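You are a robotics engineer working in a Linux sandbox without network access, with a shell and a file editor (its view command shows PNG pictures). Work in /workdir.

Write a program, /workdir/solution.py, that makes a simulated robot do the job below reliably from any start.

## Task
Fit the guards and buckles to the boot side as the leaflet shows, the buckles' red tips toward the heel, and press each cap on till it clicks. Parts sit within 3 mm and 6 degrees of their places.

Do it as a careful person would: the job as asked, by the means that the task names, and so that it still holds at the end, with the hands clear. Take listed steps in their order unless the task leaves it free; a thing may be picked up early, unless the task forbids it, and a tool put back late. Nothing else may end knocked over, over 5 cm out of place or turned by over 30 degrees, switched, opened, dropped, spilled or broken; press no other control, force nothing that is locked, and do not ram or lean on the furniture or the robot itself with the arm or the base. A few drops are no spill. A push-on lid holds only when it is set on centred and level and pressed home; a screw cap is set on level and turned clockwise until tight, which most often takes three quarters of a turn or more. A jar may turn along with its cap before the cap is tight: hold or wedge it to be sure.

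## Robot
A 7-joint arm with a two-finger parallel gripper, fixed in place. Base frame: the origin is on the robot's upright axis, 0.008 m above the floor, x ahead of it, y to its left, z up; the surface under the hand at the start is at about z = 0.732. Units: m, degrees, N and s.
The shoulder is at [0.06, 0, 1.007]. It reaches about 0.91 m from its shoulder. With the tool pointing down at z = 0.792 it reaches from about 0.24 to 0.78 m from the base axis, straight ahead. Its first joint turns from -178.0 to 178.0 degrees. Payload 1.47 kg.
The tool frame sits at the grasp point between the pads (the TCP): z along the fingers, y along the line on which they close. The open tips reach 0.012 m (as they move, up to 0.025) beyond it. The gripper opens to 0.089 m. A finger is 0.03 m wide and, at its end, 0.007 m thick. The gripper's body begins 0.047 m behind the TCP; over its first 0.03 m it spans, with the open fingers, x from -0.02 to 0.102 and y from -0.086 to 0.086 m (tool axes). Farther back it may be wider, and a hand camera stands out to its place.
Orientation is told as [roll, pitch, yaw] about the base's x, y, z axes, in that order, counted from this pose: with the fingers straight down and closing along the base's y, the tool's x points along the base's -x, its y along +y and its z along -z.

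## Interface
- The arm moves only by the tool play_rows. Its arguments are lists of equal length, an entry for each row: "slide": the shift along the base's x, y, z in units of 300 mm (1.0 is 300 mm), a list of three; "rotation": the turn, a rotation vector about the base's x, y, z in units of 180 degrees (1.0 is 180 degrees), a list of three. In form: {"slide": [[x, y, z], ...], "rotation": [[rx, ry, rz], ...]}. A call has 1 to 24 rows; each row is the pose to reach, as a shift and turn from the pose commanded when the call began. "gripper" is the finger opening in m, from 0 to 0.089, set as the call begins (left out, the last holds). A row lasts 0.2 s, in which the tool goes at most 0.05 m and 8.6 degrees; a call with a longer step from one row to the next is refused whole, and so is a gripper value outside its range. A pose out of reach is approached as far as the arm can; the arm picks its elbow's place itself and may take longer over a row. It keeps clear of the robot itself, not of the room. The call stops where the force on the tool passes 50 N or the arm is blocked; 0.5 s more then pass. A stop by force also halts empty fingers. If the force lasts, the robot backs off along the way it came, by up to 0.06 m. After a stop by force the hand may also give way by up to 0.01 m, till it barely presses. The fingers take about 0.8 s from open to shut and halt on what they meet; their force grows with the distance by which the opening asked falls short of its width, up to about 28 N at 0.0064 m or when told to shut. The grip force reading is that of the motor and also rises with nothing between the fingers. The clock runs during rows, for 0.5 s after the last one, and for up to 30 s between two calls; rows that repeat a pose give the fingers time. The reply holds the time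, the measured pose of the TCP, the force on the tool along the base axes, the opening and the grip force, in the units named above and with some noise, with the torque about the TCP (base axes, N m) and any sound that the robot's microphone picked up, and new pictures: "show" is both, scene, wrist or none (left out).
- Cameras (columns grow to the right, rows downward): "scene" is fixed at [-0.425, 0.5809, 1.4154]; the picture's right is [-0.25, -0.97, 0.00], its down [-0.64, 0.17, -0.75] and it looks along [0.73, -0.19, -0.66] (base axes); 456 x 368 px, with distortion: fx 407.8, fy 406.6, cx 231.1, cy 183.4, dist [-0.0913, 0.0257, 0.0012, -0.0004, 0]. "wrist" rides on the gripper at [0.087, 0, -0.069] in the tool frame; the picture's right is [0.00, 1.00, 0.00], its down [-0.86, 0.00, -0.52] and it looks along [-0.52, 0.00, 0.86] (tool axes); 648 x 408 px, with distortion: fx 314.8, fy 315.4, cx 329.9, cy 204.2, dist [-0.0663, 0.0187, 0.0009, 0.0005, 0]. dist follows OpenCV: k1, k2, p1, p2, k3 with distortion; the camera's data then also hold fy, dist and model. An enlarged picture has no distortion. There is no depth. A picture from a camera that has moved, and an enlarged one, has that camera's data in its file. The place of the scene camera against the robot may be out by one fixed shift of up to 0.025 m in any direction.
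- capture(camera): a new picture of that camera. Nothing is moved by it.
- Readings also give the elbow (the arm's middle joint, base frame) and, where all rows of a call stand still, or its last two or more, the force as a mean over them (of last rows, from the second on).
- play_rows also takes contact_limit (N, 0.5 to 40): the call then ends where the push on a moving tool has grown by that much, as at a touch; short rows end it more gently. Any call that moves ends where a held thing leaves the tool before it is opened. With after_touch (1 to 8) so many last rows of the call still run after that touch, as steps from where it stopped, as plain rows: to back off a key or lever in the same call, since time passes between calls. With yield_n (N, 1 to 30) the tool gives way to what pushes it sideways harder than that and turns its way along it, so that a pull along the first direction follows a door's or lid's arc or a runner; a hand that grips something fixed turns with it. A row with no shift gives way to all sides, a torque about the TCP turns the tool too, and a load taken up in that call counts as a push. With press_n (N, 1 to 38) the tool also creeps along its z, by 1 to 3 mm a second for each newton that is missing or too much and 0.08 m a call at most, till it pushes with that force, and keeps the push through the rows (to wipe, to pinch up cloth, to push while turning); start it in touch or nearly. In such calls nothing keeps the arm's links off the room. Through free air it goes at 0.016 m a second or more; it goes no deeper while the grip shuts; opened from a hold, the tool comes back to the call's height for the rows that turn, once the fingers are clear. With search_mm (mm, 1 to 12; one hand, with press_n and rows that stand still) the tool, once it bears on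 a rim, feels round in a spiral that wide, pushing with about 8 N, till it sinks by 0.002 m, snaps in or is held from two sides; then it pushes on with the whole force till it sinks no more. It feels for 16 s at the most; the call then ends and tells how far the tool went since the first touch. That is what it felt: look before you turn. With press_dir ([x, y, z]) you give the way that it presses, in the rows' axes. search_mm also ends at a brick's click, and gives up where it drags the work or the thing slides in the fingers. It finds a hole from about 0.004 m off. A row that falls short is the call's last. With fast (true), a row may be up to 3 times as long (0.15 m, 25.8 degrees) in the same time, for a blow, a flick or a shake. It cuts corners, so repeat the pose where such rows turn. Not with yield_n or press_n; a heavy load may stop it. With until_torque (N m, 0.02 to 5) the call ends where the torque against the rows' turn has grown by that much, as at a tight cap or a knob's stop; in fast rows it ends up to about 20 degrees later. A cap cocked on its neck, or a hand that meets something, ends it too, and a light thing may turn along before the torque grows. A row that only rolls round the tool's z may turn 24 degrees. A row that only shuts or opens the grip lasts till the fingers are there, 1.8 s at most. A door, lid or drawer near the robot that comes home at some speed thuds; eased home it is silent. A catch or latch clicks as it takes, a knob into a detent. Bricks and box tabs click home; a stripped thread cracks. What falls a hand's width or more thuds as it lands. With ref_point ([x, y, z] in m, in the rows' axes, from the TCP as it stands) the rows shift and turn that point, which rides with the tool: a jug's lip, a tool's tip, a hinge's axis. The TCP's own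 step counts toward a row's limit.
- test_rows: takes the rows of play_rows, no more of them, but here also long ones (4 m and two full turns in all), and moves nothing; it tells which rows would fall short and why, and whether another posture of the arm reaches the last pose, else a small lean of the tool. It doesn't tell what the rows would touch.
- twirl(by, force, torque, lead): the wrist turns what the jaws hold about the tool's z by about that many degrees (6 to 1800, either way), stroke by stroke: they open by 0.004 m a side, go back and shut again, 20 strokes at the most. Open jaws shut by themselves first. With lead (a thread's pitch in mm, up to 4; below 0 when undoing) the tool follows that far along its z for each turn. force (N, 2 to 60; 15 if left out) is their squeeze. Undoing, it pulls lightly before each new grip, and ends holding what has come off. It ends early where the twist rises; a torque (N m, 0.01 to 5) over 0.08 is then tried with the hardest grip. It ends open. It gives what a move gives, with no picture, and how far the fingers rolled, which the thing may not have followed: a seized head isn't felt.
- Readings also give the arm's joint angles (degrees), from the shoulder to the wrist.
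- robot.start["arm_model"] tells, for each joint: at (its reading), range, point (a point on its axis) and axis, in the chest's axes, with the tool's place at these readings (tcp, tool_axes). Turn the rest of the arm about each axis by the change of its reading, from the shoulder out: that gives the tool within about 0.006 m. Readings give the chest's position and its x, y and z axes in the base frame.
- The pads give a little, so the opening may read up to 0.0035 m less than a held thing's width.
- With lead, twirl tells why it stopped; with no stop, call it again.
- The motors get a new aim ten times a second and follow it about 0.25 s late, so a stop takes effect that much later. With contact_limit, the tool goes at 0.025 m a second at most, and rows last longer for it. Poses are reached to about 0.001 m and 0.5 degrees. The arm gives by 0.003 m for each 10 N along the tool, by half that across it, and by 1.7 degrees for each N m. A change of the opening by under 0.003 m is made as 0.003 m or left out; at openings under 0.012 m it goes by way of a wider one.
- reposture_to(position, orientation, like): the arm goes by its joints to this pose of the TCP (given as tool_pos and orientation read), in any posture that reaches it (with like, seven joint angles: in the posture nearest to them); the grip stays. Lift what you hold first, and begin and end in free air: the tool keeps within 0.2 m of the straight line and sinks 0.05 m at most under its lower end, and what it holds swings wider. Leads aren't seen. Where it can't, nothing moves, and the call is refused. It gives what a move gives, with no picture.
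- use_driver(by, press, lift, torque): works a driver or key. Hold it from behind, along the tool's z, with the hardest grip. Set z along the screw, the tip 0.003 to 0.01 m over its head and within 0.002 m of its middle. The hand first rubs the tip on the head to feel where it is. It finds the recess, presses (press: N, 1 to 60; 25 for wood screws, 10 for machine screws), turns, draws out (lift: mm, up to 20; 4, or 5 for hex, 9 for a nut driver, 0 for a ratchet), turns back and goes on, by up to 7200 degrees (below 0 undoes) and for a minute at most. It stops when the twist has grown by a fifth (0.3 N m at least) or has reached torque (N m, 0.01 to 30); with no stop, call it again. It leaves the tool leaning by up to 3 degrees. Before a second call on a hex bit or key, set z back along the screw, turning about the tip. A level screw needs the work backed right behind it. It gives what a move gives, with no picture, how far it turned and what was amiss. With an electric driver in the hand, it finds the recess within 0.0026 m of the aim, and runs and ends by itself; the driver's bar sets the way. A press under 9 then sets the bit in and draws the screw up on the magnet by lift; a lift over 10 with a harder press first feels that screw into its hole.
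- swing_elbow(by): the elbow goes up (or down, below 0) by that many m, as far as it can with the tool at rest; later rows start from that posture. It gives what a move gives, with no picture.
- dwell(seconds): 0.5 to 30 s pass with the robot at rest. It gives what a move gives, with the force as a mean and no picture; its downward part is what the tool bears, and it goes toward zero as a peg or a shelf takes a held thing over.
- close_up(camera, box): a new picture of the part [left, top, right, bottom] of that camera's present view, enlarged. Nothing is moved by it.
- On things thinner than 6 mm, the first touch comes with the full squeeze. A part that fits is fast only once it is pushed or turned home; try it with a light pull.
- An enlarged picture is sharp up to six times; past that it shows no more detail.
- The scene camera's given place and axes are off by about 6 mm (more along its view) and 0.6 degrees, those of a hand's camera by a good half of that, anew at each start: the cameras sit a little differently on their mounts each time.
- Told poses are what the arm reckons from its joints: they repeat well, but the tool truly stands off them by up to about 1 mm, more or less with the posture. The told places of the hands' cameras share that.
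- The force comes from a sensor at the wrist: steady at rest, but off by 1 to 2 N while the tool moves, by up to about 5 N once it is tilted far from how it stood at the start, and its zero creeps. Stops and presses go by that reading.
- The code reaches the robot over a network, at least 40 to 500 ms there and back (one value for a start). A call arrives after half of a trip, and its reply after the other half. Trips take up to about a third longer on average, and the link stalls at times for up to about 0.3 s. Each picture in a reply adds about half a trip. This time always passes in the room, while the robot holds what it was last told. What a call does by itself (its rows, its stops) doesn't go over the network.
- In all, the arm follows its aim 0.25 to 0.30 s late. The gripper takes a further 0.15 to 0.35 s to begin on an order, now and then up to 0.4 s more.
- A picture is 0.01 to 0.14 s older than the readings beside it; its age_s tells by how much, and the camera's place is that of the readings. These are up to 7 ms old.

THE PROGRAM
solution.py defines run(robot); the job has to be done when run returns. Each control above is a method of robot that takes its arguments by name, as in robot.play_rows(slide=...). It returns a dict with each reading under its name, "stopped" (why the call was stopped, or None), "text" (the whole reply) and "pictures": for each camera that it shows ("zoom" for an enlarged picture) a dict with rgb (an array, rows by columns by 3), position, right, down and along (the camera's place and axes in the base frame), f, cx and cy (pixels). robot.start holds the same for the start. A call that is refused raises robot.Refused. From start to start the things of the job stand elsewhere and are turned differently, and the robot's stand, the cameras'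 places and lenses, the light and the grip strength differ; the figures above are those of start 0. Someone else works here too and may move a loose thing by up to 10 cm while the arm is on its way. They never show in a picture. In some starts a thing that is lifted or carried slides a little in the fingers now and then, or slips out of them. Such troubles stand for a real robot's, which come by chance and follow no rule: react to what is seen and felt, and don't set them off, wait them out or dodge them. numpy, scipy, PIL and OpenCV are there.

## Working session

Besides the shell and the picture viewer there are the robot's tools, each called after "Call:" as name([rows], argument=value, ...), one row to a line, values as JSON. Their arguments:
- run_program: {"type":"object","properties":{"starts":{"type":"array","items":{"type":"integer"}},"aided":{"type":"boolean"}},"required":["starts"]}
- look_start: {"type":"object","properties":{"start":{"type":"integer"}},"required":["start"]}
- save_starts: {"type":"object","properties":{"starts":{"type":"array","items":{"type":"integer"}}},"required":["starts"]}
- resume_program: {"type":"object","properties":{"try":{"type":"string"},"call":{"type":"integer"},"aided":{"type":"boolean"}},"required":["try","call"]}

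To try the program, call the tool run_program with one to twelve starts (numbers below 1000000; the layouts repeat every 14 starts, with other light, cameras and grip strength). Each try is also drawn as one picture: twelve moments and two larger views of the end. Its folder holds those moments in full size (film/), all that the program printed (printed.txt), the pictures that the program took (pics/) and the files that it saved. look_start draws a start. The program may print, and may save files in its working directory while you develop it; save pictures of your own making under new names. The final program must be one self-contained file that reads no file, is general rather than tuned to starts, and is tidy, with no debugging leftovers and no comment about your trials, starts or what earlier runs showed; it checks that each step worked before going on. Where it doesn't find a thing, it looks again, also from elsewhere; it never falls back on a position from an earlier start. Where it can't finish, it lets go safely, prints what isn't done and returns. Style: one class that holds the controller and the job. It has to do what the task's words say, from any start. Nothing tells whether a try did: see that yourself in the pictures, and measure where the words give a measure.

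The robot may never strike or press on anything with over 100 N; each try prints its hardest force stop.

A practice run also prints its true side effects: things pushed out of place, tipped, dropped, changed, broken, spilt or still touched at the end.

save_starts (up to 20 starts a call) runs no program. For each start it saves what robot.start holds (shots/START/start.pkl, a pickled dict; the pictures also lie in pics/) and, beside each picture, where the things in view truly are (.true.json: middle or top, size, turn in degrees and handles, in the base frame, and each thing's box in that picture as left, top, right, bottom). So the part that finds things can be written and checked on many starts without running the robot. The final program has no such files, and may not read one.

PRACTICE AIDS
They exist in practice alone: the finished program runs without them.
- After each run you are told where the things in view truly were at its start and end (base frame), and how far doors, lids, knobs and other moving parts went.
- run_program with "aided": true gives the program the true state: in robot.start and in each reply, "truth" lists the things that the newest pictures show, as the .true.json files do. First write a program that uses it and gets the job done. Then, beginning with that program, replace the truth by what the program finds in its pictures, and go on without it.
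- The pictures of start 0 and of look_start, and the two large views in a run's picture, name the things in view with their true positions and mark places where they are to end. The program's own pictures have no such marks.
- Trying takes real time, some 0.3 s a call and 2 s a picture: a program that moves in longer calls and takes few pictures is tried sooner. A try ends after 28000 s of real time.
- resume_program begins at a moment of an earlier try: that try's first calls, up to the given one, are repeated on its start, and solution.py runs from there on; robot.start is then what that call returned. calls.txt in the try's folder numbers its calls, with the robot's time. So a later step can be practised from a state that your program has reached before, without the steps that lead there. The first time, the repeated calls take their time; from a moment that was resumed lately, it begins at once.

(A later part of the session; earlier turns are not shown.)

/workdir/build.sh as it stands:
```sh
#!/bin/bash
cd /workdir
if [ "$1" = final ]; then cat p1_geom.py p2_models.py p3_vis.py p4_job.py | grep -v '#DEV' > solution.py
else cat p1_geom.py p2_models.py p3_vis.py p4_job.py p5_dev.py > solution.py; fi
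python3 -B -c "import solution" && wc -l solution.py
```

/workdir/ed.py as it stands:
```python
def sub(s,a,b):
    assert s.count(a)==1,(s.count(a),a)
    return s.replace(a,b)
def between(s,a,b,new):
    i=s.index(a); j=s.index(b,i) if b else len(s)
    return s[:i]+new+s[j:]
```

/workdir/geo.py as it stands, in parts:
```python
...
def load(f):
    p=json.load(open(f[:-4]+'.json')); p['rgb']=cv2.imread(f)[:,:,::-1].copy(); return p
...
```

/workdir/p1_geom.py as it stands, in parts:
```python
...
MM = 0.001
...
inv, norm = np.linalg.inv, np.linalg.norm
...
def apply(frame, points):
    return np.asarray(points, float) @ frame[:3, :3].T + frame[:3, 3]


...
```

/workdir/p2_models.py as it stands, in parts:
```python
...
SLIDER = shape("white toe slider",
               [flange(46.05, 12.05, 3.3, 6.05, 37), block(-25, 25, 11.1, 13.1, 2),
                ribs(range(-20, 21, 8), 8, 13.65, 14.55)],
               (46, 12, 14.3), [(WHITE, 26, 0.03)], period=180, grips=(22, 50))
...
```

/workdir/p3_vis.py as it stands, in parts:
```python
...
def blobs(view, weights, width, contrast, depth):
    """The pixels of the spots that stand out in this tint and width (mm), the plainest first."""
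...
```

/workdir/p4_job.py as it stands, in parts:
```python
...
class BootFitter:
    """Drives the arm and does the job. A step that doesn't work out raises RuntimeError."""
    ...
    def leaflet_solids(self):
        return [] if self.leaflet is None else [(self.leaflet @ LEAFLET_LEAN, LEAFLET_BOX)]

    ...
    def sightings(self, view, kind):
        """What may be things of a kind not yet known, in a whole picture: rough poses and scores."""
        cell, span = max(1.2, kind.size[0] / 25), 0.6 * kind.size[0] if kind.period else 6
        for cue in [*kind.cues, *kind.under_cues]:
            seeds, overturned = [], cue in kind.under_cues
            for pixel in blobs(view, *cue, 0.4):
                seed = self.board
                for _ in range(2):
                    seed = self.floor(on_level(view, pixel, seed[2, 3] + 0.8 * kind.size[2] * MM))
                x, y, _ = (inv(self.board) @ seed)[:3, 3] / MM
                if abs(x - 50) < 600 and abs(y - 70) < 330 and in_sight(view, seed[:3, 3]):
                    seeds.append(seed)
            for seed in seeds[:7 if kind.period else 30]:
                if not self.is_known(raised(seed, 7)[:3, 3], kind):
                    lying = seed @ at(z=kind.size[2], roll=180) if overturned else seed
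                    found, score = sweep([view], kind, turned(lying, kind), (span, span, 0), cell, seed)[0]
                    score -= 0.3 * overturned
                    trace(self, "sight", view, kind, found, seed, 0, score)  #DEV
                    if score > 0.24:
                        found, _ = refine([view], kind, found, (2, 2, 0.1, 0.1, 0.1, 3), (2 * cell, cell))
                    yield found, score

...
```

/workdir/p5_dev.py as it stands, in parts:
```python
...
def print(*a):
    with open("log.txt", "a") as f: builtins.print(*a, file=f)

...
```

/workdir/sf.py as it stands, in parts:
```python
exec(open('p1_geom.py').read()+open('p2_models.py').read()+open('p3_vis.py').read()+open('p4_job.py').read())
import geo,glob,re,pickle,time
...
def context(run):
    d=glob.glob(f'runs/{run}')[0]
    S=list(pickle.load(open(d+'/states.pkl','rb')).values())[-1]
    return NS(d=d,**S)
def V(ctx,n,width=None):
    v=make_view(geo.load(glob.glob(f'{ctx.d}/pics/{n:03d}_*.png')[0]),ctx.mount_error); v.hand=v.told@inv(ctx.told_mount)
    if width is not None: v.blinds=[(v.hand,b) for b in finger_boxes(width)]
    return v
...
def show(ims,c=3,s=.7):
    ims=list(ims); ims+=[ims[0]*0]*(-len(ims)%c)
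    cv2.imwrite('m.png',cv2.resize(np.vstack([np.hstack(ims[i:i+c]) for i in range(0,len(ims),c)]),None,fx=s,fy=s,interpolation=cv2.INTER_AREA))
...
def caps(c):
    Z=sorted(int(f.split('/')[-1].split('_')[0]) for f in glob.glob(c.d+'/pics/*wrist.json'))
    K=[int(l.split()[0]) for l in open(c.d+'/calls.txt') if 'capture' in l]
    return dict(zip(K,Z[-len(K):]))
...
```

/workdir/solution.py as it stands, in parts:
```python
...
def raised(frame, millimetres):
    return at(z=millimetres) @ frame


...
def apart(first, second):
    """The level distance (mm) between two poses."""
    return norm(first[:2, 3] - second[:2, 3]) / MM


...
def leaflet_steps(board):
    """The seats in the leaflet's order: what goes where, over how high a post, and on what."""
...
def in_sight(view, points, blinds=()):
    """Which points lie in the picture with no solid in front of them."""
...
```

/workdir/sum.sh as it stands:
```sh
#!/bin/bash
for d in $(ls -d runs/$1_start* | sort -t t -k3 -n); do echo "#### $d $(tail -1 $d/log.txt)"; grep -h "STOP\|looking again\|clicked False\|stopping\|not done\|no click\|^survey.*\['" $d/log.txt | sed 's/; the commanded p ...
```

Call:
run_program(starts=[150,151,152,153,154,155,156,157,158,159,160,161])

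```text
start 150: the program ran to its end; ended at 654 s after 452 calls; force stops 0; side effects: none; picture: runs/038_start150/film.png
truly, at the start (base frame, m): blue heel guard middle [0.365, 0.317, 0.74], turned -81.0 degrees; white toe slider middle [0.513, 0.326, 0.74], turned -35.0 degrees; lever buckle middle [0.477, 0.45, 0.74], turned 0.0 degrees; lever buckle middle [0.369, 0.448, 0.74], turned 80.0 degrees; lever buckle middle [0.528, 0.538, 0.74], turned -4.0 degrees; yellow ankle pad middle [0.53, -0.097, 0.737], turned 131.0 degrees; grey ankle disc middle [0.683, -0.226, 0.738], turned 52.0 degrees; brass rivet cap middle [0.339, -0.119, 0.742], turned -88.0 degrees; brass rivet cap middle [0.34, -0.162, 0.742], turned -88.0 degrees; brass rivet cap middle [0.342, -0.205, 0.742], turned -88.0 degrees; brass rivet cap middle [0.343, -0.248, 0.742], turned -88.0 degrees; brass rivet cap middle [0.382, -0.117, 0.742], turned -88.0 degrees; brass rivet cap middle [0.383, -0.16, 0.742], turned -88.0 degrees; brass rivet cap middle [0.385, -0.203, 0.742], turned -88.0 degrees; brass rivet cap middle [0.386, -0.246, 0.742], turned -88.0 degrees; brass rivet cap middle [0.424, -0.115, 0.742], turned -88.0 degrees
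truly, at the end (base frame, m): blue heel guard middle [0.331, 0.193, 0.758], turned -84.0 degrees; white toe slider middle [0.347, 0.026, 0.758], turned -84.0 degrees; lever buckle middle [0.515, 0.183, 0.758], turned -84.0 degrees; lever buckle middle [0.562, 0.188, 0.758], turned -84.0 degrees; lever buckle middle [0.467, 0.177, 0.758], turned -84.0 degrees; yellow ankle pad middle [0.399, 0.165, 0.755], turned 156.0 degrees; grey ankle disc middle [0.399, 0.165, 0.764], turned 97.0 degrees; brass rivet cap middle [0.329, 0.22, 0.759], turned 32.0 degrees; brass rivet cap middle [0.565, 0.159, 0.759], turned 167.0 degrees; brass rivet cap middle [0.518, 0.155, 0.759], turned 165.0 degrees; brass rivet cap middle [0.47, 0.15, 0.759], turned 155.0 degrees; brass rivet cap middle [0.351, -0.01, 0.759], turned 107.0 degrees; brass rivet cap middle [0.56, 0.215, 0.759], turned 140.0 degrees; brass rivet cap middle [0.512, 0.21, 0.759], turned 152.0 degrees; brass rivet cap middle [0.464, 0.206, 0.759], turned -43.0 degrees; brass rivet cap middle [0.344, 0.064, 0.759], turned -90.0 degrees

start 151: the program ran to its end; ended at 1239 s after 647 calls; force stops 0; side effects: none; picture: runs/038_start151/film.png
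truly, at the start (base frame, m): blue heel guard middle [0.358, 0.345, 0.751], turned 172.0 degrees; white toe slider middle [0.504, 0.179, 0.751], turned 172.0 degrees; lever buckle middle [0.469, 0.302, 0.752], turned -179.0 degrees; lever buckle middle [0.477, 0.41, 0.752], turned 169.0 degrees; lever buckle middle [0.574, 0.33, 0.752], turned -166.0 degrees; yellow ankle pad middle [0.574, -0.464, 0.748], turned -87.0 degrees; grey ankle disc middle [0.349, -0.495, 0.749], turned -134.0 degrees; brass rivet cap middle [0.428, -0.244, 0.754], turned -97.0 degrees; brass rivet cap middle [0.423, -0.287, 0.754], turned -97.0 degrees; brass rivet cap middle [0.417, -0.329, 0.754], turned -97.0 degrees; brass rivet cap middle [0.412, -0.372, 0.754], turned -97.0 degrees; brass rivet cap middle [0.471, -0.249, 0.754], turned -97.0 degrees; brass rivet cap middle [0.465, -0.292, 0.754], turned -97.0 degrees; brass rivet cap middle [0.46, -0.335, 0.754], turned -97.0 degrees; brass rivet cap middle [0.455, -0.377, 0.754], turned -97.0 degrees; brass rivet cap middle [0.513, -0.255, 0.754], turned -97.0 degrees
truly, at the end (base frame, m): blue heel guard middle [0.351, 0.058, 0.769], turned 93.0 degrees; white toe slider middle [0.36, -0.108, 0.769], turned 94.0 degrees; lever buckle middle [0.58, 0.043, 0.77], turned -86.0 degrees; lever buckle middle [0.485, 0.037, 0.77], turned -87.0 degrees; lever buckle middle [0.532, 0.04, 0.77], turned -86.0 degrees; yellow ankle pad middle [0.416, 0.027, 0.766], turned -40.0 degrees; grey ankle disc middle [0.416, 0.028, 0.775], turned -75.0 degrees; brass rivet cap middle [0.357, -0.071, 0.771], turned 24.0 degrees; brass rivet cap middle [0.352, 0.032, 0.771], turned 157.0 degrees; brass rivet cap middle [0.531, 0.068, 0.771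], turned 23.0 degrees; brass rivet cap middle [0.483, 0.066, 0.771], turned 9.0 degrees; brass rivet cap middle [0.361, -0.145, 0.771], turned 97.0 degrees; brass rivet cap middle [0.579, 0.071, 0.771], turned 126.0 degrees; brass rivet cap middle [0.534, 0.013, 0.771], turned 114.0 degrees; brass rivet cap middle [0.486, 0.01, 0.771], turned 127.0 degrees; brass rivet cap middle [0.348, 0.086, 0.771], turned 129.0 degrees

start 152: the program ran to its end; ended at 829 s after 475 calls; force stops 0; side effects: none; picture: runs/038_start152/film.png
truly, at the start (base frame, m): blue heel guard middle [0.141, 0.499, 0.754], turned -110.0 degrees; white toe slider middle [0.155, 0.69, 0.754], turned 106.0 degrees; lever buckle middle [0.022, 0.481, 0.755], turned 57.0 degrees; lever buckle middle [0.259, 0.582, 0.755], turned 6.0 degrees; lever buckle middle [0.061, 0.586, 0.755], turned 84.0 degrees; yellow ankle pad middle [0.727, 0.226, 0.751], turned -173.0 degrees; grey ankle disc middle [0.701, 0.341, 0.752], turned 146.0 degrees; brass rivet cap middle [0.49, 0.115, 0.756], turned -14.0 degrees; brass rivet cap middle [0.532, 0.105, 0.756], turned -14.0 degrees; brass rivet cap middle [0.573, 0.095, 0.756], turned -14.0 degrees; brass rivet cap middle [0.615, 0.085, 0.756], turned -14.0 degrees; brass rivet cap middle [0.5, 0.157, 0.756], turned -14.0 degrees; brass rivet cap middle [0.542, 0.147, 0.756], turned -14.0 degrees; brass rivet cap middle [0.584, 0.137, 0.756], turned -14.0 degrees; brass rivet cap middle [0.625, 0.126, 0.756], turned -14.0 degrees; brass rivet cap middle [0.51, 0.199, 0.756], turned -14.0 degrees
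truly, at the end (base frame, m): blue heel guard middle [0.204, 0.351, 0.772], turned -42.0 degrees; white toe slider middle [0.328, 0.238, 0.772], turned 138.0 degrees; lever buckle middle [0.346, 0.467, 0.773], turned -42.0 degrees; lever buckle middle [0.378, 0.502, 0.773], turned -42.0 degrees; lever buckle middle [0.314, 0.431, 0.773], turned -42.0 degrees; yellow ankle pad middle [0.272, 0.376, 0.769], turned -129.0 degrees; grey ankle disc middle [0.272, 0.376, 0.778], turned 116.0 degrees; brass rivet cap middle [0.224, 0.333, 0.774], turned -135.0 degrees; brass rivet cap middle [0.399, 0.484, 0.774], turned -159.0 degrees; brass rivet cap middle [0.367, 0.448, 0.774], turned -150.0 degrees; brass rivet cap middle [0.335, 0.412, 0.774], turned -149.0 degrees; brass rivet cap middle [0.355, 0.214, 0.774], turned -135.0 degrees; brass rivet cap middle [0.357, 0.521, 0.774], turned -149.0 degrees; brass rivet cap middle [0.325, 0.485, 0.774], turned -150.0 degrees; brass rivet cap middle [0.293, 0.45, 0.774], turned 2.0 degrees; brass rivet cap middle [0.3, 0.264, 0.774], turned 135.0 degrees

start 153: the program ran to its end; ended at 808 s after 512 calls; force stops 0; side effects: none; picture: runs/038_start153/film.png
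truly, at the start (base frame, m): blue heel guard middle [0.39, 0.582, 0.756], turned 167.0 degrees; white toe slider middle [0.617, 0.388, 0.756], turned 7.0 degrees; lever buckle middle [0.301, 0.416, 0.756], turned -16.0 degrees; lever buckle middle [0.489, 0.449, 0.756], turned 46.0 degrees; lever buckle middle [0.584, 0.557, 0.756], turned -16.0 degrees; yellow ankle pad middle [0.604, -0.149, 0.753], turned -153.0 degrees; grey ankle disc middle [0.782, -0.183, 0.754], turned -75.0 degrees; brass rivet cap middle [0.404, -0.142, 0.758], turned -111.0 degrees; brass rivet cap middle [0.389, -0.182, 0.758], turned -111.0 degrees; brass rivet cap middle [0.374, -0.222, 0.758], turned -111.0 degrees; brass rivet cap middle [0.358, -0.263, 0.758], turned -111.0 degrees; brass rivet cap middle [0.445, -0.157, 0.758], turned -111.0 degrees; brass rivet cap middle [0.429, -0.198, 0.758], turned -111.0 degrees; brass rivet cap middle [0.414, -0.238, 0.758], turned -111.0 degrees; brass rivet cap middle [0.398, -0.278, 0.758], turned -111.0 degrees; brass rivet cap middle [0.485, -0.173, 0.758], turned -111.0 degrees
truly, at the end (base frame, m): blue heel guard middle [0.333, 0.21, 0.774], turned 95.0 degrees; white toe slider middle [0.348, 0.044, 0.774], turned -85.0 degrees; lever buckle middle [0.564, 0.203, 0.774], turned -85.0 degrees; lever buckle middle [0.516, 0.198, 0.774], turned -85.0 degrees; lever buckle middle [0.468, 0.195, 0.774], turned -85.0 degrees; grey ankle disc middle [0.4, 0.182, 0.78], turned 60.0 degrees; brass rivet cap middle [0.344, 0.081, 0.776], turned 100.0 degrees; brass rivet cap middle [0.331, 0.237, 0.776], turned 28.0 degrees; brass rivet cap middle [0.513, 0.226, 0.776], turned 27.0 degrees; brass rivet cap middle [0.466, 0.222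, 0.776], turned 10.0 degrees; brass rivet cap middle [0.351, 0.007, 0.776], turned -124.0 degrees; brass rivet cap middle [0.561, 0.231, 0.776], turned 115.0 degrees; brass rivet cap middle [0.519, 0.171, 0.776], turned 114.0 degrees; brass rivet cap middle [0.471, 0.166, 0.776], turned 129.0 degrees; brass rivet cap middle [0.336, 0.183, 0.776], turned 84.0 degrees; brass rivet cap middle [0.567, 0.175, 0.776], turned 83.0 degrees

start 154: the program ran to its end; ended at 723 s after 504 calls; force stops 0; side effects: none; picture: runs/038_start154/film.png
truly, at the start (base frame, m): blue heel guard middle [0.04, 0.52, 0.739], turned -53.0 degrees; white toe slider middle [0.246, 0.7, 0.739], turned 112.0 degrees; lever buckle middle [0.118, 0.567, 0.74], turned -120.0 degrees; lever buckle middle [0.042, 0.699, 0.74], turned -154.0 degrees; lever buckle middle [0.186, 0.644, 0.74], turned -31.0 degrees; yellow ankle pad middle [0.664, 0.393, 0.736], turned -121.0 degrees; grey ankle disc middle [0.547, 0.366, 0.737], turned -57.0 degrees; brass rivet cap middle [0.455, 0.215, 0.741], turned -58.0 degrees; brass rivet cap middle [0.478, 0.179, 0.741], turned -58.0 degrees; brass rivet cap middle [0.501, 0.142, 0.741], turned -58.0 degrees; brass rivet cap middle [0.524, 0.106, 0.741], turned -58.0 degrees; brass rivet cap middle [0.491, 0.238, 0.741], turned -58.0 degrees; brass rivet cap middle [0.514, 0.202, 0.741], turned -58.0 degrees; brass rivet cap middle [0.537, 0.165, 0.741], turned -58.0 degrees; brass rivet cap middle [0.56, 0.129, 0.741], turned -58.0 degrees; brass rivet cap middle [0.527, 0.261, 0.741], turned -58.0 degrees
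truly, at the end (base frame, m): blue heel guard middle [0.168, 0.42, 0.757], turned -40.0 degrees; white toe slider middle [0.294, 0.311, 0.757], turned 140.0 degrees; lever buckle middle [0.338, 0.575, 0.758], turned -40.0 degrees; lever buckle middle [0.276, 0.502, 0.758], turned -40.0 degrees; lever buckle middle [0.307, 0.539, 0.758], turned -40.0 degrees; yellow ankle pad middle [0.235, 0.446, 0.754], turned -151.0 degrees; grey ankle disc middle [0.236, 0.446, 0.763], turned -28.0 degrees; brass rivet cap middle [0.266, 0.334, 0.759], turned -44.0 degrees; brass rivet cap middle [0.188, 0.402, 0.759], turned -167.0 degrees; brass rivet cap middle [0.286, 0.557, 0.759], turned 129.0 degrees; brass rivet cap middle [0.255, 0.52, 0.759], turned -14.0 degrees; brass rivet cap middle [0.322, 0.287, 0.759], turned 139.0 degrees; brass rivet cap middle [0.317, 0.593, 0.759], turned 109.0 degrees; brass rivet cap middle [0.328, 0.52, 0.759], turned 162.0 degrees; brass rivet cap middle [0.297, 0.484, 0.759], turned 164.0 degrees; brass rivet cap middle [0.147, 0.437, 0.759], turned 137.0 degrees

start 155: the program ran to its end; ended at 969 s after 552 calls; force stops 0; side effects: none; picture: runs/038_start155/film.png
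truly, at the start (base frame, m): blue heel guard middle [0.116, 0.475, 0.748], turned -88.0 degrees; white toe slider middle [0.244, 0.716, 0.748], turned 166.0 degrees; lever buckle middle [0.302, 0.624, 0.748], turned 122.0 degrees; lever buckle middle [0.414, 0.493, 0.748], turned -151.0 degrees; lever buckle middle [0.22, 0.568, 0.748], turned -154.0 degrees; yellow ankle pad middle [0.676, 0.169, 0.745], turned 94.0 degrees; grey ankle disc middle [0.812, 0.158, 0.746], turned -76.0 degrees; brass rivet cap middle [0.532, 0.06, 0.75], turned -55.0 degrees; brass rivet cap middle [0.556, 0.025, 0.75], turned -55.0 degrees; brass rivet cap middle [0.581, -0.01, 0.75], turned -55.0 degrees; brass rivet cap middle [0.606, -0.045, 0.75], turned -55.0 degrees; brass rivet cap middle [0.567, 0.085, 0.75], turned -55.0 degrees; brass rivet cap middle [0.592, 0.05, 0.75], turned -55.0 degrees; brass rivet cap middle [0.616, 0.014, 0.75], turned -55.0 degrees; brass rivet cap middle [0.641, -0.021, 0.75], turned -55.0 degrees; brass rivet cap middle [0.602, 0.11, 0.75], turned -55.0 degrees
truly, at the end (base frame, m): blue heel guard middle [0.291, 0.281, 0.766], turned -53.0 degrees; white toe slider middle [0.391, 0.148, 0.766], turned 127.0 degrees; lever buckle middle [0.414, 0.339, 0.766], turned -53.0 degrees; lever buckle middle [0.49, 0.397, 0.766], turned -53.0 degrees; lever buckle middle [0.453, 0.367, 0.766], turned -53.0 degrees; yellow ankle pad middle [0.363, 0.292, 0.763], turned 124.0 degrees; grey ankle disc middle [0.363, 0.291, 0.772], turned 58.0 degrees; brass rivet cap middle [0.369, 0.177, 0.768], turned -54.0 degrees; brass rivet cap middle [0.307, 0.259, 0.768], turned 169.0 degrees; brass rivet cap middle [0.435, 0.39, 0.768], turned 126.0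 degrees; brass rivet cap middle [0.397, 0.361, 0.768], turned 124.0 degrees; brass rivet cap middle [0.414, 0.118, 0.768], turned 139.0 degrees; brass rivet cap middle [0.473, 0.419, 0.768], turned 168.0 degrees; brass rivet cap middle [0.469, 0.345, 0.768], turned 155.0 degrees; brass rivet cap middle [0.431, 0.316, 0.768], turned 170.0 degrees; brass rivet cap middle [0.274, 0.302, 0.768], turned -174.0 degrees

start 156: the program ran to its end; ended at 864 s after 473 calls; force stops 0; side effects: none; picture: runs/038_start156/film.png
truly, at the start (base frame, m): blue heel guard middle [0.124, 0.492, 0.741], turned 142.0 degrees; white toe slider middle [-0.073, 0.657, 0.741], turned -160.0 degrees; lever buckle middle [0.165, 0.546, 0.742], turned 129.0 degrees; lever buckle middle [0.053, 0.609, 0.742], turned -24.0 degrees; lever buckle middle [0.118, 0.68, 0.742], turned 1.0 degrees; yellow ankle pad middle [0.63, 0.373, 0.738], turned -68.0 degrees; grey ankle disc middle [0.657, 0.104, 0.739], turned 13.0 degrees; brass rivet cap middle [0.416, 0.093, 0.744], turned -69.0 degrees; brass rivet cap middle [0.432, 0.053, 0.744], turned -69.0 degrees; brass rivet cap middle [0.447, 0.013, 0.744], turned -69.0 degrees; brass rivet cap middle [0.463, -0.027, 0.744], turned -69.0 degrees; brass rivet cap middle [0.456, 0.109, 0.744], turned -69.0 degrees; brass rivet cap middle [0.472, 0.069, 0.744], turned -69.0 degrees; brass rivet cap middle [0.487, 0.029, 0.744], turned -69.0 degrees; brass rivet cap middle [0.503, -0.011, 0.744], turned -69.0 degrees; brass rivet cap middle [0.496, 0.125, 0.744], turned -69.0 degrees
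truly, at the end (base frame, m): blue heel guard middle [0.18, 0.367, 0.759], turned 130.0 degrees; white toe slider middle [0.288, 0.239, 0.759], turned 130.0 degrees; lever buckle middle [0.375, 0.492, 0.76], turned -50.0 degrees; lever buckle middle [0.339, 0.461, 0.76], turned -50.0 degrees; lever buckle middle [0.302, 0.431, 0.76], turned -50.0 degrees; yellow ankle pad middle [0.252, 0.382, 0.756], turned -39.0 degrees; grey ankle disc middle [0.252, 0.382, 0.765], turned 73.0 degrees; brass rivet cap middle [0.263, 0.267, 0.761], turned 65.0 degrees; brass rivet cap middle [0.198, 0.347, 0.761], turned -162.0 degrees; brass rivet cap middle [0.32, 0.483, 0.761], turned 66.0 degrees; brass rivet cap middle [0.283, 0.452, 0.761], turned 37.0 degrees; brass rivet cap middle [0.311, 0.21, 0.761], turned 125.0 degrees; brass rivet cap middle [0.357, 0.513, 0.761], turned 157.0 degrees; brass rivet cap middle [0.356, 0.44, 0.761], turned 156.0 degrees; brass rivet cap middle [0.319, 0.409, 0.761], turned 172.0 degrees; brass rivet cap middle [0.163, 0.388, 0.761], turned 156.0 degrees

start 157: the program ran to its end; ended at 790 s after 505 calls; force stops 0; side effects: none; picture: runs/038_start157/film.png
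truly, at the start (base frame, m): blue heel guard middle [0.473, 0.35, 0.738], turned 176.0 degrees; white toe slider middle [0.563, 0.525, 0.738], turned -48.0 degrees; lever buckle middle [0.343, 0.215, 0.739], turned 94.0 degrees; lever buckle middle [0.318, 0.412, 0.739], turned 130.0 degrees; lever buckle middle [0.438, 0.49, 0.739], turned -66.0 degrees; yellow ankle pad middle [0.725, -0.193, 0.735], turned 17.0 degrees; grey ankle disc middle [0.851, -0.26, 0.736], turned 3.0 degrees; brass rivet cap middle [0.596, -0.192, 0.741], turned -84.0 degrees; brass rivet cap middle [0.638, -0.188, 0.741], turned -84.0 degrees; brass rivet cap middle [0.643, -0.231, 0.741], turned -84.0 degrees; red ankle cap middle [0.647, -0.274, 0.741], turned -84.0 degrees
truly, at the end (base frame, m): blue heel guard middle [0.424, 0.143, 0.756], turned 104.0 degrees; white toe slider middle [0.464, -0.019, 0.756], turned -76.0 degrees; lever buckle middle [0.653, 0.173, 0.757], turned -76.0 degrees; lever buckle middle [0.606, 0.161, 0.757], turned -75.0 degrees; lever buckle middle [0.559, 0.149, 0.757], turned -75.0 degrees; grey ankle disc middle [0.493, 0.125, 0.762], turned 111.0 degrees; brass rivet cap middle [0.455, 0.017, 0.758], turned 50.0 degrees; brass rivet cap middle [0.43, 0.117, 0.758], turned 156.0 degrees; brass rivet cap middle [0.599, 0.188, 0.758], turned 65.0 degrees; brass rivet cap middle [0.552, 0.176, 0.758], turned -40.0 degrees; brass rivet cap middle [0.645, 0.2, 0.758], turned 141.0 degrees; brass rivet cap middle [0.613, 0.134, 0.758], turned 126.0 degrees; brass rivet cap middle [0.566, 0.122, 0.758], turned 140.0 degrees; brass rivet cap middle [0.416, 0.17, 0.758], turned 154.0 degrees; brass rivet cap middle [0.659, 0.146, 0.758], turned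 -27.0 degrees; red ankle cap middle [0.494, 0.126, 0.773], turned 23.0 degrees

start 158: the program ran to its end; ended at 780 s after 475 calls; force stops 0; side effects: none; picture: runs/038_start158/film.png
truly, at the start (base frame, m): blue heel guard middle [0.066, 0.556, 0.755], turned 83.0 degrees; white toe slider middle [0.406, 0.694, 0.755], turned 106.0 degrees; lever buckle middle [0.168, 0.499, 0.756], turned 53.0 degrees; lever buckle middle [0.109, 0.634, 0.756], turned 124.0 degrees; lever buckle middle [0.088, 0.435, 0.756], turned -84.0 degrees; yellow ankle pad middle [0.619, 0.188, 0.752], turned -163.0 degrees; grey ankle disc middle [0.77, 0.134, 0.753], turned -64.0 degrees; brass rivet cap middle [0.47, 0.082, 0.758], turned -62.0 degrees; brass rivet cap middle [0.49, 0.045, 0.758], turned -62.0 degrees; brass rivet cap middle [0.51, 0.007, 0.758], turned -62.0 degrees; brass rivet cap middle [0.531, -0.031, 0.758], turned -62.0 degrees; brass rivet cap middle [0.508, 0.103, 0.758], turned -62.0 degrees; brass rivet cap middle [0.528, 0.065, 0.758], turned -62.0 degrees; brass rivet cap middle [0.548, 0.027, 0.758], turned -62.0 degrees; brass rivet cap middle [0.569, -0.011, 0.758], turned -62.0 degrees; brass rivet cap middle [0.545, 0.123, 0.758], turned -62.0 degrees
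truly, at the end (base frame, m): blue heel guard middle [0.204, 0.359, 0.773], turned 128.0 degrees; white toe slider middle [0.305, 0.227, 0.773], turned 128.0 degrees; lever buckle middle [0.403, 0.476, 0.774], turned -52.0 degrees; lever buckle middle [0.327, 0.418, 0.774], turned -52.0 degrees; lever buckle middle [0.364, 0.447, 0.774], turned -52.0 degrees; yellow ankle pad middle [0.276, 0.37, 0.77], turned -131.0 degrees; grey ankle disc middle [0.275, 0.371, 0.779], turned 71.0 degrees; brass rivet cap middle [0.282, 0.256, 0.775], turned 28.0 degrees; brass rivet cap middle [0.22, 0.338, 0.775], turned -168.0 degrees; brass rivet cap middle [0.347, 0.469, 0.775], turned 59.0 degrees; brass rivet cap middle [0.31, 0.44, 0.775], turned 25.0 degrees; brass rivet cap middle [0.328, 0.197, 0.775], turned 135.0 degrees; brass rivet cap middle [0.385, 0.498, 0.775], turned 162.0 degrees; brass rivet cap middle [0.382, 0.425, 0.775], turned 149.0 degrees; brass rivet cap middle [0.344, 0.395, 0.775], turned 160.0 degrees; brass rivet cap middle [0.187, 0.38, 0.775], turned 162.0 degrees

start 159: the program ran to its end; ended at 643 s after 459 calls; force stops 0; side effects: none; picture: runs/038_start159/film.png
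truly, at the start (base frame, m): blue heel guard middle [0.553, 0.26, 0.742], turned -115.0 degrees; white toe slider middle [0.65, 0.386, 0.742], turned 87.0 degrees; lever buckle middle [0.599, 0.175, 0.743], turned 86.0 degrees; lever buckle middle [0.497, 0.187, 0.743], turned -33.0 degrees; lever buckle middle [0.359, 0.214, 0.743], turned -104.0 degrees; yellow ankle pad middle [0.637, -0.304, 0.739], turned 61.0 degrees; grey ankle disc middle [0.5, -0.369, 0.74], turned -21.0 degrees; brass rivet cap middle [0.335, -0.275, 0.745], turned -123.0 degrees; brass rivet cap middle [0.312, -0.311, 0.745], turned -123.0 degrees; brass rivet cap middle [0.289, -0.347, 0.745], turned -123.0 degrees; brass rivet cap middle [0.266, -0.383, 0.745], turned -123.0 degrees; brass rivet cap middle [0.371, -0.298, 0.745], turned -123.0 degrees; brass rivet cap middle [0.348, -0.334, 0.745], turned -123.0 degrees; brass rivet cap middle [0.325, -0.37, 0.745], turned -123.0 degrees; brass rivet cap middle [0.302, -0.407, 0.745], turned -123.0 degrees; brass rivet cap middle [0.408, -0.321, 0.745], turned -123.0 degrees
truly, at the end (base frame, m): blue heel guard middle [0.381, 0.084, 0.76], turned -103.0 degrees; white toe slider middle [0.343, -0.078, 0.76], turned 77.0 degrees; lever buckle middle [0.505, 0.026, 0.761], turned -103.0 degrees; lever buckle middle [0.598, 0.004, 0.761], turned -103.0 degrees; lever buckle middle [0.551, 0.015, 0.761], turned -104.0 degrees; yellow ankle pad middle [0.436, 0.036, 0.757], turned 88.0 degrees; grey ankle disc middle [0.436, 0.036, 0.766], turned 23.0 degrees; brass rivet cap middle [0.351, -0.042, 0.762], turned -94.0 degrees; brass rivet cap middle [0.375, 0.058, 0.762], turned 117.0 degrees; brass rivet cap middle [0.558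, 0.042, 0.762], turned 77.0 degrees; brass rivet cap middle [0.511, 0.053, 0.762], turned -62.0 degrees; brass rivet cap middle [0.334, -0.114, 0.762], turned 87.0 degrees; brass rivet cap middle [0.604, 0.031, 0.762], turned 102.0 degrees; brass rivet cap middle [0.545, -0.013, 0.762], turned 102.0 degrees; brass rivet cap middle [0.498, -0.002, 0.762], turned 118.0 degrees; brass rivet cap middle [0.388, 0.111, 0.762], turned 118.0 degrees

start 160: the program ran to its end; ended at 691 s after 466 calls; force stops 0; side effects: none; picture: runs/038_start160/film.png
truly, at the start (base frame, m): blue heel guard middle [0.097, 0.533, 0.745], turned -149.0 degrees; white toe slider middle [0.246, 0.716, 0.745], turned -47.0 degrees; lever buckle middle [0.215, 0.43, 0.745], turned 85.0 degrees; lever buckle middle [0.064, 0.608, 0.745], turned -14.0 degrees; lever buckle middle [0.279, 0.568, 0.745], turned 8.0 degrees; yellow ankle pad middle [0.758, -0.013, 0.742], turned -19.0 degrees; grey ankle disc middle [0.593, 0.197, 0.743], turned -86.0 degrees; brass rivet cap middle [0.414, 0.036, 0.747], turned -47.0 degrees; brass rivet cap middle [0.443, 0.005, 0.747], turned -47.0 degrees; brass rivet cap middle [0.473, -0.026, 0.747], turned -47.0 degrees; brass rivet cap middle [0.502, -0.057, 0.747], turned -47.0 degrees; brass rivet cap middle [0.445, 0.066, 0.747], turned -47.0 degrees; brass rivet cap middle [0.475, 0.035, 0.747], turned -47.0 degrees; brass rivet cap middle [0.504, 0.003, 0.747], turned -47.0 degrees; brass rivet cap middle [0.534, -0.028, 0.747], turned -47.0 degrees; brass rivet cap middle [0.476, 0.095, 0.747], turned -47.0 degrees
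truly, at the end (base frame, m): blue heel guard middle [0.258, 0.318, 0.763], turned 127.0 degrees; white toe slider middle [0.358, 0.184, 0.763], turned -53.0 degrees; lever buckle middle [0.459, 0.433, 0.763], turned -53.0 degrees; lever buckle middle [0.382, 0.375, 0.763], turned -53.0 degrees; lever buckle middle [0.42, 0.404, 0.763], turned -53.0 degrees; grey ankle disc middle [0.33, 0.329, 0.769], turned -56.0 degrees; brass rivet cap middle [0.242, 0.34, 0.765], turned 58.0 degrees; brass rivet cap middle [0.475, 0.41, 0.765], turned -167.0 degrees; brass rivet cap middle [0.437, 0.381, 0.765], turned 178.0 degrees; brass rivet cap middle [0.399, 0.352, 0.765], turned 159.0 degrees; brass rivet cap middle [0.442, 0.455, 0.765], turned -166.0 degrees; brass rivet cap middle [0.403, 0.426, 0.765], turned 178.0 degrees; brass rivet cap middle [0.365, 0.397, 0.765], turned -3.0 degrees; brass rivet cap middle [0.335, 0.214, 0.765], turned 149.0 degrees; brass rivet cap middle [0.274, 0.297, 0.765], turned -47.0 degrees; red ankle cap middle [0.33, 0.329, 0.779], turned 45.0 degrees

start 161: the program ran to its end; ended at 850 s after 478 calls; force stops 0; side effects: none; picture: runs/038_start161/film.png
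truly, at the start (base frame, m): blue heel guard middle [0.123, 0.552, 0.753], turned 168.0 degrees; white toe slider middle [0.18, 0.442, 0.753], turned 117.0 degrees; lever buckle middle [0.289, 0.612, 0.754], turned -98.0 degrees; lever buckle middle [0.205, 0.688, 0.754], turned -59.0 degrees; lever buckle middle [0.318, 0.497, 0.754], turned -83.0 degrees; yellow ankle pad middle [0.689, 0.284, 0.75], turned -34.0 degrees; grey ankle disc middle [0.873, 0.239, 0.751], turned -79.0 degrees; brass rivet cap middle [0.55, 0.106, 0.755], turned -63.0 degrees; brass rivet cap middle [0.569, 0.067, 0.755], turned -63.0 degrees; brass rivet cap middle [0.588, 0.029, 0.755], turned -63.0 degrees; brass rivet cap middle [0.607, -0.01, 0.755], turned -63.0 degrees; brass rivet cap middle [0.588, 0.125, 0.755], turned -63.0 degrees; brass rivet cap middle [0.607, 0.086, 0.755], turned -63.0 degrees; brass rivet cap middle [0.626, 0.048, 0.755], turned -63.0 degrees; brass rivet cap middle [0.646, 0.009, 0.755], turned -63.0 degrees; brass rivet cap middle [0.627, 0.144, 0.755], turned -63.0 degrees
truly, at the end (base frame, m): blue heel guard middle [0.328, 0.332, 0.771], turned 134.0 degrees; white toe slider middle [0.443, 0.21, 0.771], turned 134.0 degrees; lever buckle middle [0.478, 0.436, 0.772], turned -47.0 degrees; lever buckle middle [0.444, 0.402, 0.772], turned -47.0 degrees; lever buckle middle [0.513, 0.468, 0.772], turned -46.0 degrees; yellow ankle pad middle [0.399, 0.35, 0.768], turned -19.0 degrees; grey ankle disc middle [0.398, 0.35, 0.777], turned 11.0 degrees; brass rivet cap middle [0.417, 0.237, 0.773], turned 43.0 degrees; brass rivet cap middle [0.346, 0.312, 0.773], turned 176.0 degrees; brass rivet cap middle [0.459, 0.456, 0.773], turned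 71.0 degrees; brass rivet cap middle [0.425, 0.422, 0.773], turned 42.0 degrees; brass rivet cap middle [0.468, 0.183, 0.773], turned 132.0 degrees; brass rivet cap middle [0.494, 0.489, 0.773], turned -34.0 degrees; brass rivet cap middle [0.498, 0.415, 0.773], turned 147.0 degrees; brass rivet cap middle [0.463, 0.382, 0.773], turned 161.0 degrees; brass rivet cap middle [0.309, 0.351, 0.773], turned 178.0 degrees
```

```bash
cd /workdir && ./sum.sh 038 2>&1 | head -100
```

```text
#### runs/038_start150 DONE xxxxxxxxxxxxxxxxxx
#### runs/038_start151 DONE xxxxxxxxxxxxxxxxxx
survey 458.2 17 ['white toe slider']
no white toe slider was found; looking again
the white toe slider isn't where it was; looking again
#### runs/038_start152 DONE xxxxxxxxxxxxxxxxxx
#### runs/038_start153 DONE xxxxxxxxxxxxxxxxxx
the brass cap isn't where it was; looking again
#### runs/038_start154 DONE xxxxxxxxxxxxxxxxxx
   STOP 371.2 row 22: the held thing left the tool 4.7 None [ 72.52 116.09  62.13]
the brass cap slipped out of the fingers; looking again
#### runs/038_start155 DONE xxxxxxxxxxxxxxxxxx
the fingers missed the white toe slider; looking again
the fingers didn't get down to the buckle; looking again
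#### runs/038_start156 DONE xxxxxxxxxxxxxxxxxx
#### runs/038_start157 DONE xxxxxxxxxxxxxxxxxx
   STOP 668.6 row 3: the held thing left the tool 44.5 None [ 0.58 -0.52 23.42]
#### runs/038_start158 DONE xxxxxxxxxxxxxxxxxx
#### runs/038_start159 DONE xxxxxxxxxxxxxxxxxx
#### runs/038_start160 DONE xxxxxxxxxxxxxxxxxx
#### runs/038_start161 DONE xxxxxxxxxxxxxxxxxx
```

```bash
cd /workdir && grep "slider\|^survey" runs/038_start151/log.txt | sed 's/  */ /g; s/ d \[.*\] \(share\|score\)/ \1/' | awk '/^survey|looking|^pick|==/ || /at \[-1[3-8][0-9]\.[0-9]* (8|9|10|11)[0-9]\./' | head -50
```

```text
survey 458.2 17 ['white toe slider']
== call 138 seat 0 white toe slider 458.2
no white toe slider was found; looking again
 [104] c173 sight white toe slider: at [-145.3 95.1 -18. ] 80 lean 0 score 0.50 n 374
 [104] c174 measure white toe slider: at [-146.2 95.4 -18.5] 79 lean 0 score 0.61 n 374
survey 507.4 18 []
== call 174 seat 0 white toe slider 507.4
pick white toe slider 515.7 [-101. -0. -0.] [ -0. -0. -20.09] 36 7.0
 [105] c178 measure white toe slider: at [-143.1 95.8 -18.6] 83 lean 0 score 0.01 n 365
the white toe slider isn't where it was; looking again
survey 671.0 18 []
== call 242 seat 0 white toe slider 671.0
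pick white toe slider 671.0 [-96. -0. -0.] [ -0. 0. -20.09] 36 9.6
```

```bash
cd /workdir && cat > t4.py <<'P'
exec(open('sf.py').read())
c=context('038_start151'); C=caps(c); print(C)
print(apply(inv(c.board),[0.504, 0.179, 0.751])/MM)
ims=[]
for k in sorted(C)[7:]:
    if k>242: break
    v=V(c,C[k],87); cam=inv(c.board)@v.camera
    if abs(cam[0,3]+.19)<.03:
        im=v.rgb[:,:,::-1].astype(np.uint8).copy()
        for i,p in enumerate(blobs(v,*SLIDER.cues[0],.4)[:25]): cv2.putText(im,str(i),tuple(map(int,p)),0,.4,(0,0,255),1)
        ims.append(im)
show(ims,2,1)
P
python3 t4.py; sed -n '/isn.t where/,/== call 242/p' runs/038_start151/log.txt | grep "slider" | sed 's/  */ /g; s/ d \[.*\] \(share\|score\)/ \1/' | grep "score 0.[4-9]" | tail -12; grep -A1 "^pick white" runs/038_start151/log.txt | tail -1
```

```text
{3: 4, 5: 6, 7: 9, 9: 11, 11: 14, 13: 16, 15: 19, 17: 21, 36: 42, 41: 49, 67: 81, 87: 104, 106: 126, 124: 146, 140: 164, 160: 184, 165: 189, 186: 212, 206: 232, 212: 238, 238: 267, 251: 280, 267: 297, 285: 315, 313: 344, 341: 373, 366: 399, 390: 424, 406: 440, 423: 458, 442: 477, 468: 504, 495: 532, 520: 557, 546: 584, 571: 609, 595: 634, 614: 653, 632: 672}
[-146.42   95.98  -12.08]
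 [124] c201 sight white toe slider: at [214.5 55.9 -3. ] 90 lean 0 score 0.40 n 147
 [134] c216 sight white toe slider: at [-103.2 16.3 -3. ] 90 lean 0 score 0.44 n 142
 [135] c217 sight white toe slider: at [-103.4 49.7 -3. ] 90 lean 0 score 0.42 n 147
 [136] c218 sight white toe slider: at [-102.9 -44.3 -3. ] 90 lean 0 score 0.41 n 143
 [137] c219 sight white toe slider: at [-103.7 119.6 -3. ] 90 lean 0 score 0.41 n 141
 [138] c220 sight white toe slider: at [-103.9 162.3 -3. ] 90 lean 0 score 0.41 n 141
 [139] c221 sight white toe slider: at [-102.7 -68.6 -3. ] 90 lean 0 score 0.41 n 141
 [146] c238 sight white toe slider: at [-272.1 60.5 -18. ] 85 lean 0 score 0.50 n 383
 [147] c239 sight white toe slider: at [-269.3 77.9 -18. ] 85 lean 0 score 0.46 n 374
 [148] c240 sight white toe slider: at [-292.1 172.4 -18. ] 100 lean 0 score 0.45 n 378
 [149] c241 sight white toe slider: at [-227.8 58.8 -18. ] 85 lean 0 score 0.48 n 349
 [149] c242 measure white toe slider: at [-229. 56.6 -18.1] 84 lean 0 score 0.54 n 355
  [150] c244 measure white toe slider: at [-228.6   57.3  -17.6] 84 lean 0 d [ 0.7 -0.3  0.5] [-0.1  0.2 -0. ] score 0.76 n 365
```

View /workdir/m.png

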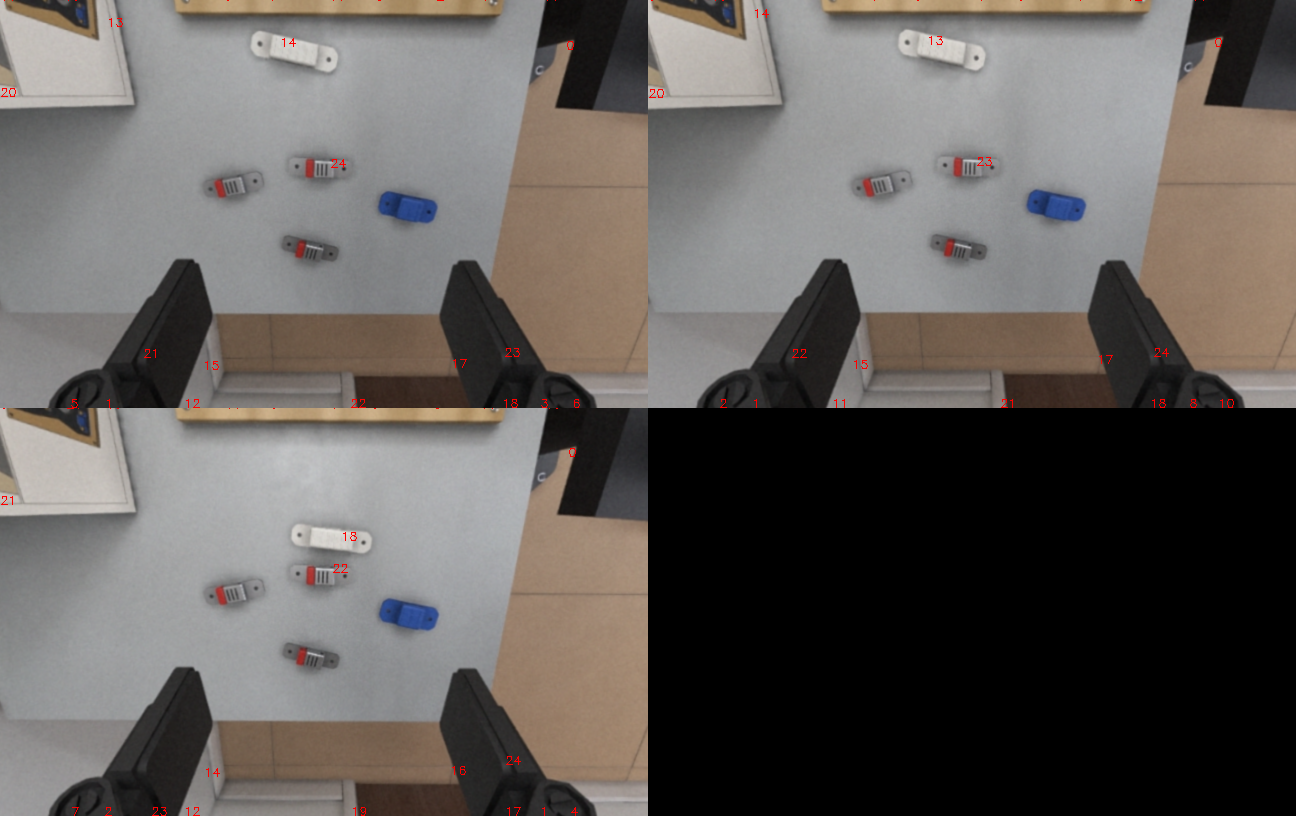

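```bash
cd /workdir && python3 - <<'P'
from ed import *
s=open('p4_job.py').read()
if "seeds[:7 if" in s:
    s=sub(s,"""        cell, span = max(1.2, kind.size[0] / 25), 0.6 * kind.size[0] if kind.period else 6
""","""        cell, span = max(1.2, kind.size[0] / 25), 0.6 * kind.size[0] if kind.period else 6
        height = 0.8 * kind.size[2]
""")
    s=sub(s,"seed[2, 3] + 0.8 * kind.size[2] * MM))","seed[2, 3] + height * MM))")
    s=sub(s,"in_sight(view, seed[:3, 3]):","in_sight(view, raised(seed, height)[:3, 3]):")
    s=sub(s,"seeds[:7 if kind.period else 30]","seeds[:10 if kind.period else 30]")
    open('p4_job.py','w').write(s)
P
cat > t5.py <<'P'
exec(open('sf.py').read())
trace=lambda *a:0
for r in sorted(glob.glob('runs/038_start*'))+sorted(glob.glob('runs/035_start*')):
    c=context(r[5:]); C=caps(c)
    job=BootFitter.__new__(BootFitter); job.board=c.board; job.tray=c.tray; job.leaflet=c.leaflet; job.seats=leaflet_steps(c.board); job.loose=[]
    S=list(pickle.load(open(r+'/states.pkl','rb')).values())
    true=next(f for s in S for n,f in s['things'] if n==SLIDER.name)
    for k in sorted(C)[7:]:
        v=V(c,C[k],87); cam=inv(c.board)@v.camera
        if abs(cam[0,3]+.19)<.04: break
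    v.blinds+=job.leaflet_solids()
    L=list(job.sightings(v,SLIDER))
    print(r[5:],len(L),[(i,round(float(s),2)) for i,(f,s) in enumerate(L) if apart(f,true)<4])
P
python3 t5.py; ./build.sh final; awk 'length>110{print FNR": "$0}' solution.py
```

```text
038_start150 10 [(0, 0.5)]
038_start151 10 [(1, 0.53)]
038_start152 10 [(2, 0.46)]
038_start153 10 [(1, 0.52)]
038_start154 10 [(3, 0.41)]
038_start155 10 [(2, 0.37)]
038_start156 10 [(4, 0.37), (5, 0.39)]
038_start157 10 [(1, 0.36)]
038_start158 10 [(1, 0.45)]
038_start159 10 [(4, 0.44)]
038_start160 10 [(2, 0.41)]
038_start161 10 []
035_start138 10 [(1, 0.47)]
035_start139 10 [(1, 0.5)]
035_start140 10 [(3, 0.41)]
035_start141 10 [(2, 0.4)]
035_start142 10 [(1, 0.32)]
035_start143 10 [(1, 0.35)]
035_start144 10 [(1, 0.42)]
035_start145 10 [(4, 0.46)]
035_start146 10 [(3, 0.45)]
035_start147 10 [(2, 0.45)]
035_start148 10 [(1, 0.51)]
035_start149 10 [(1, 0.46)]
1162 solution.py
905:                     other is not kind or norm(point - spot) > kind.size[0] * MM / 2 for other, spot in examined)
1030:         self.loose.append(SimpleNamespace(kind=held.kind, frame=pose(spot[:3, 3], heading(hand @ held.frame))))
```

```bash
cd /workdir && sed -n '1,/== call/p' runs/038_start161/log.txt | grep "slider\|^survey" | sed 's/  */ /g; s/ d \[.*\] \(share\|score\)/ \1/' | tail -12; cat > t6.py <<'P'
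exec(open('sf.py').read())
trace=lambda *a:0
r='runs/038_start161'
c=context(r[5:]); C=caps(c)
job=BootFitter.__new__(BootFitter); job.board=c.board; job.tray=c.tray; job.leaflet=c.leaflet; job.seats=leaflet_steps(c.board); job.loose=[]
for k in sorted(C)[7:]:
    v=V(c,C[k],87); cam=inv(c.board)@v.camera
    if abs(cam[0,3]+.19)<.04: break
v.blinds+=job.leaflet_solids()
print([(((inv(c.board)@f)[:2,3]/MM).round().tolist(),round(float(s),2)) for f,s in job.sightings(v,SLIDER)])
P
python3 t6.py
```

```text
 [23] c38 sight white toe slider: at [-91.2 -16.4 -3. ] 75 lean 0 score 0.35 n 206
 [23] c39 measure white toe slider: at [-91.9 -12.5 -3. ] 70 lean 0 score 0.03 n 278
 [24] c39 sight white toe slider: at [331.5 -26.7 -14. ] 165 lean 0 score 0.26 n 246
 [24] c40 measure white toe slider: at [331.6 -23.6 -14. ] 166 lean 0 score 0.02 n 238
 [29] c47 sight white toe slider: at [-156.4 39.6 -18. ] 145 lean 0 score 0.49 n 359
 [29] c48 measure white toe slider: at [-157.6 40.3 -18.3] 146 lean 1 score 0.10 n 359
 [30] c48 sight white toe slider: at [-169.8 49.9 -18. ] 145 lean 0 score 0.49 n 359
 [30] c49 measure white toe slider: at [-169.3 48.1 -18.1] 144 lean 2 score 0.12 n 370
 [31] c49 sight white toe slider: at [-220.7 -93.8 -18. ] 165 lean 0 score 0.30 n 336
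 [31] c50 measure white toe slider: at [-217.3 -94.6 -17.9] 163 lean 0 score 0.59 n 354
survey 69.7 18 []
== call 50 seat 0 white toe slider 69.7
[([-156.0, 40.0], 0.49), ([-169.0, 49.0], 0.49), ([-221.0, -93.0], 0.3), ([-340.0, -63.0], 0.35), ([-264.0, 99.0], 0.4), ([-195.0, -99.0], 0.32), ([-374.0, 93.0], 0.41), ([-164.0, -208.0], 0.23), ([-213.0, -126.0], 0.13), ([-146.0, -114.0], 0.11)]
```

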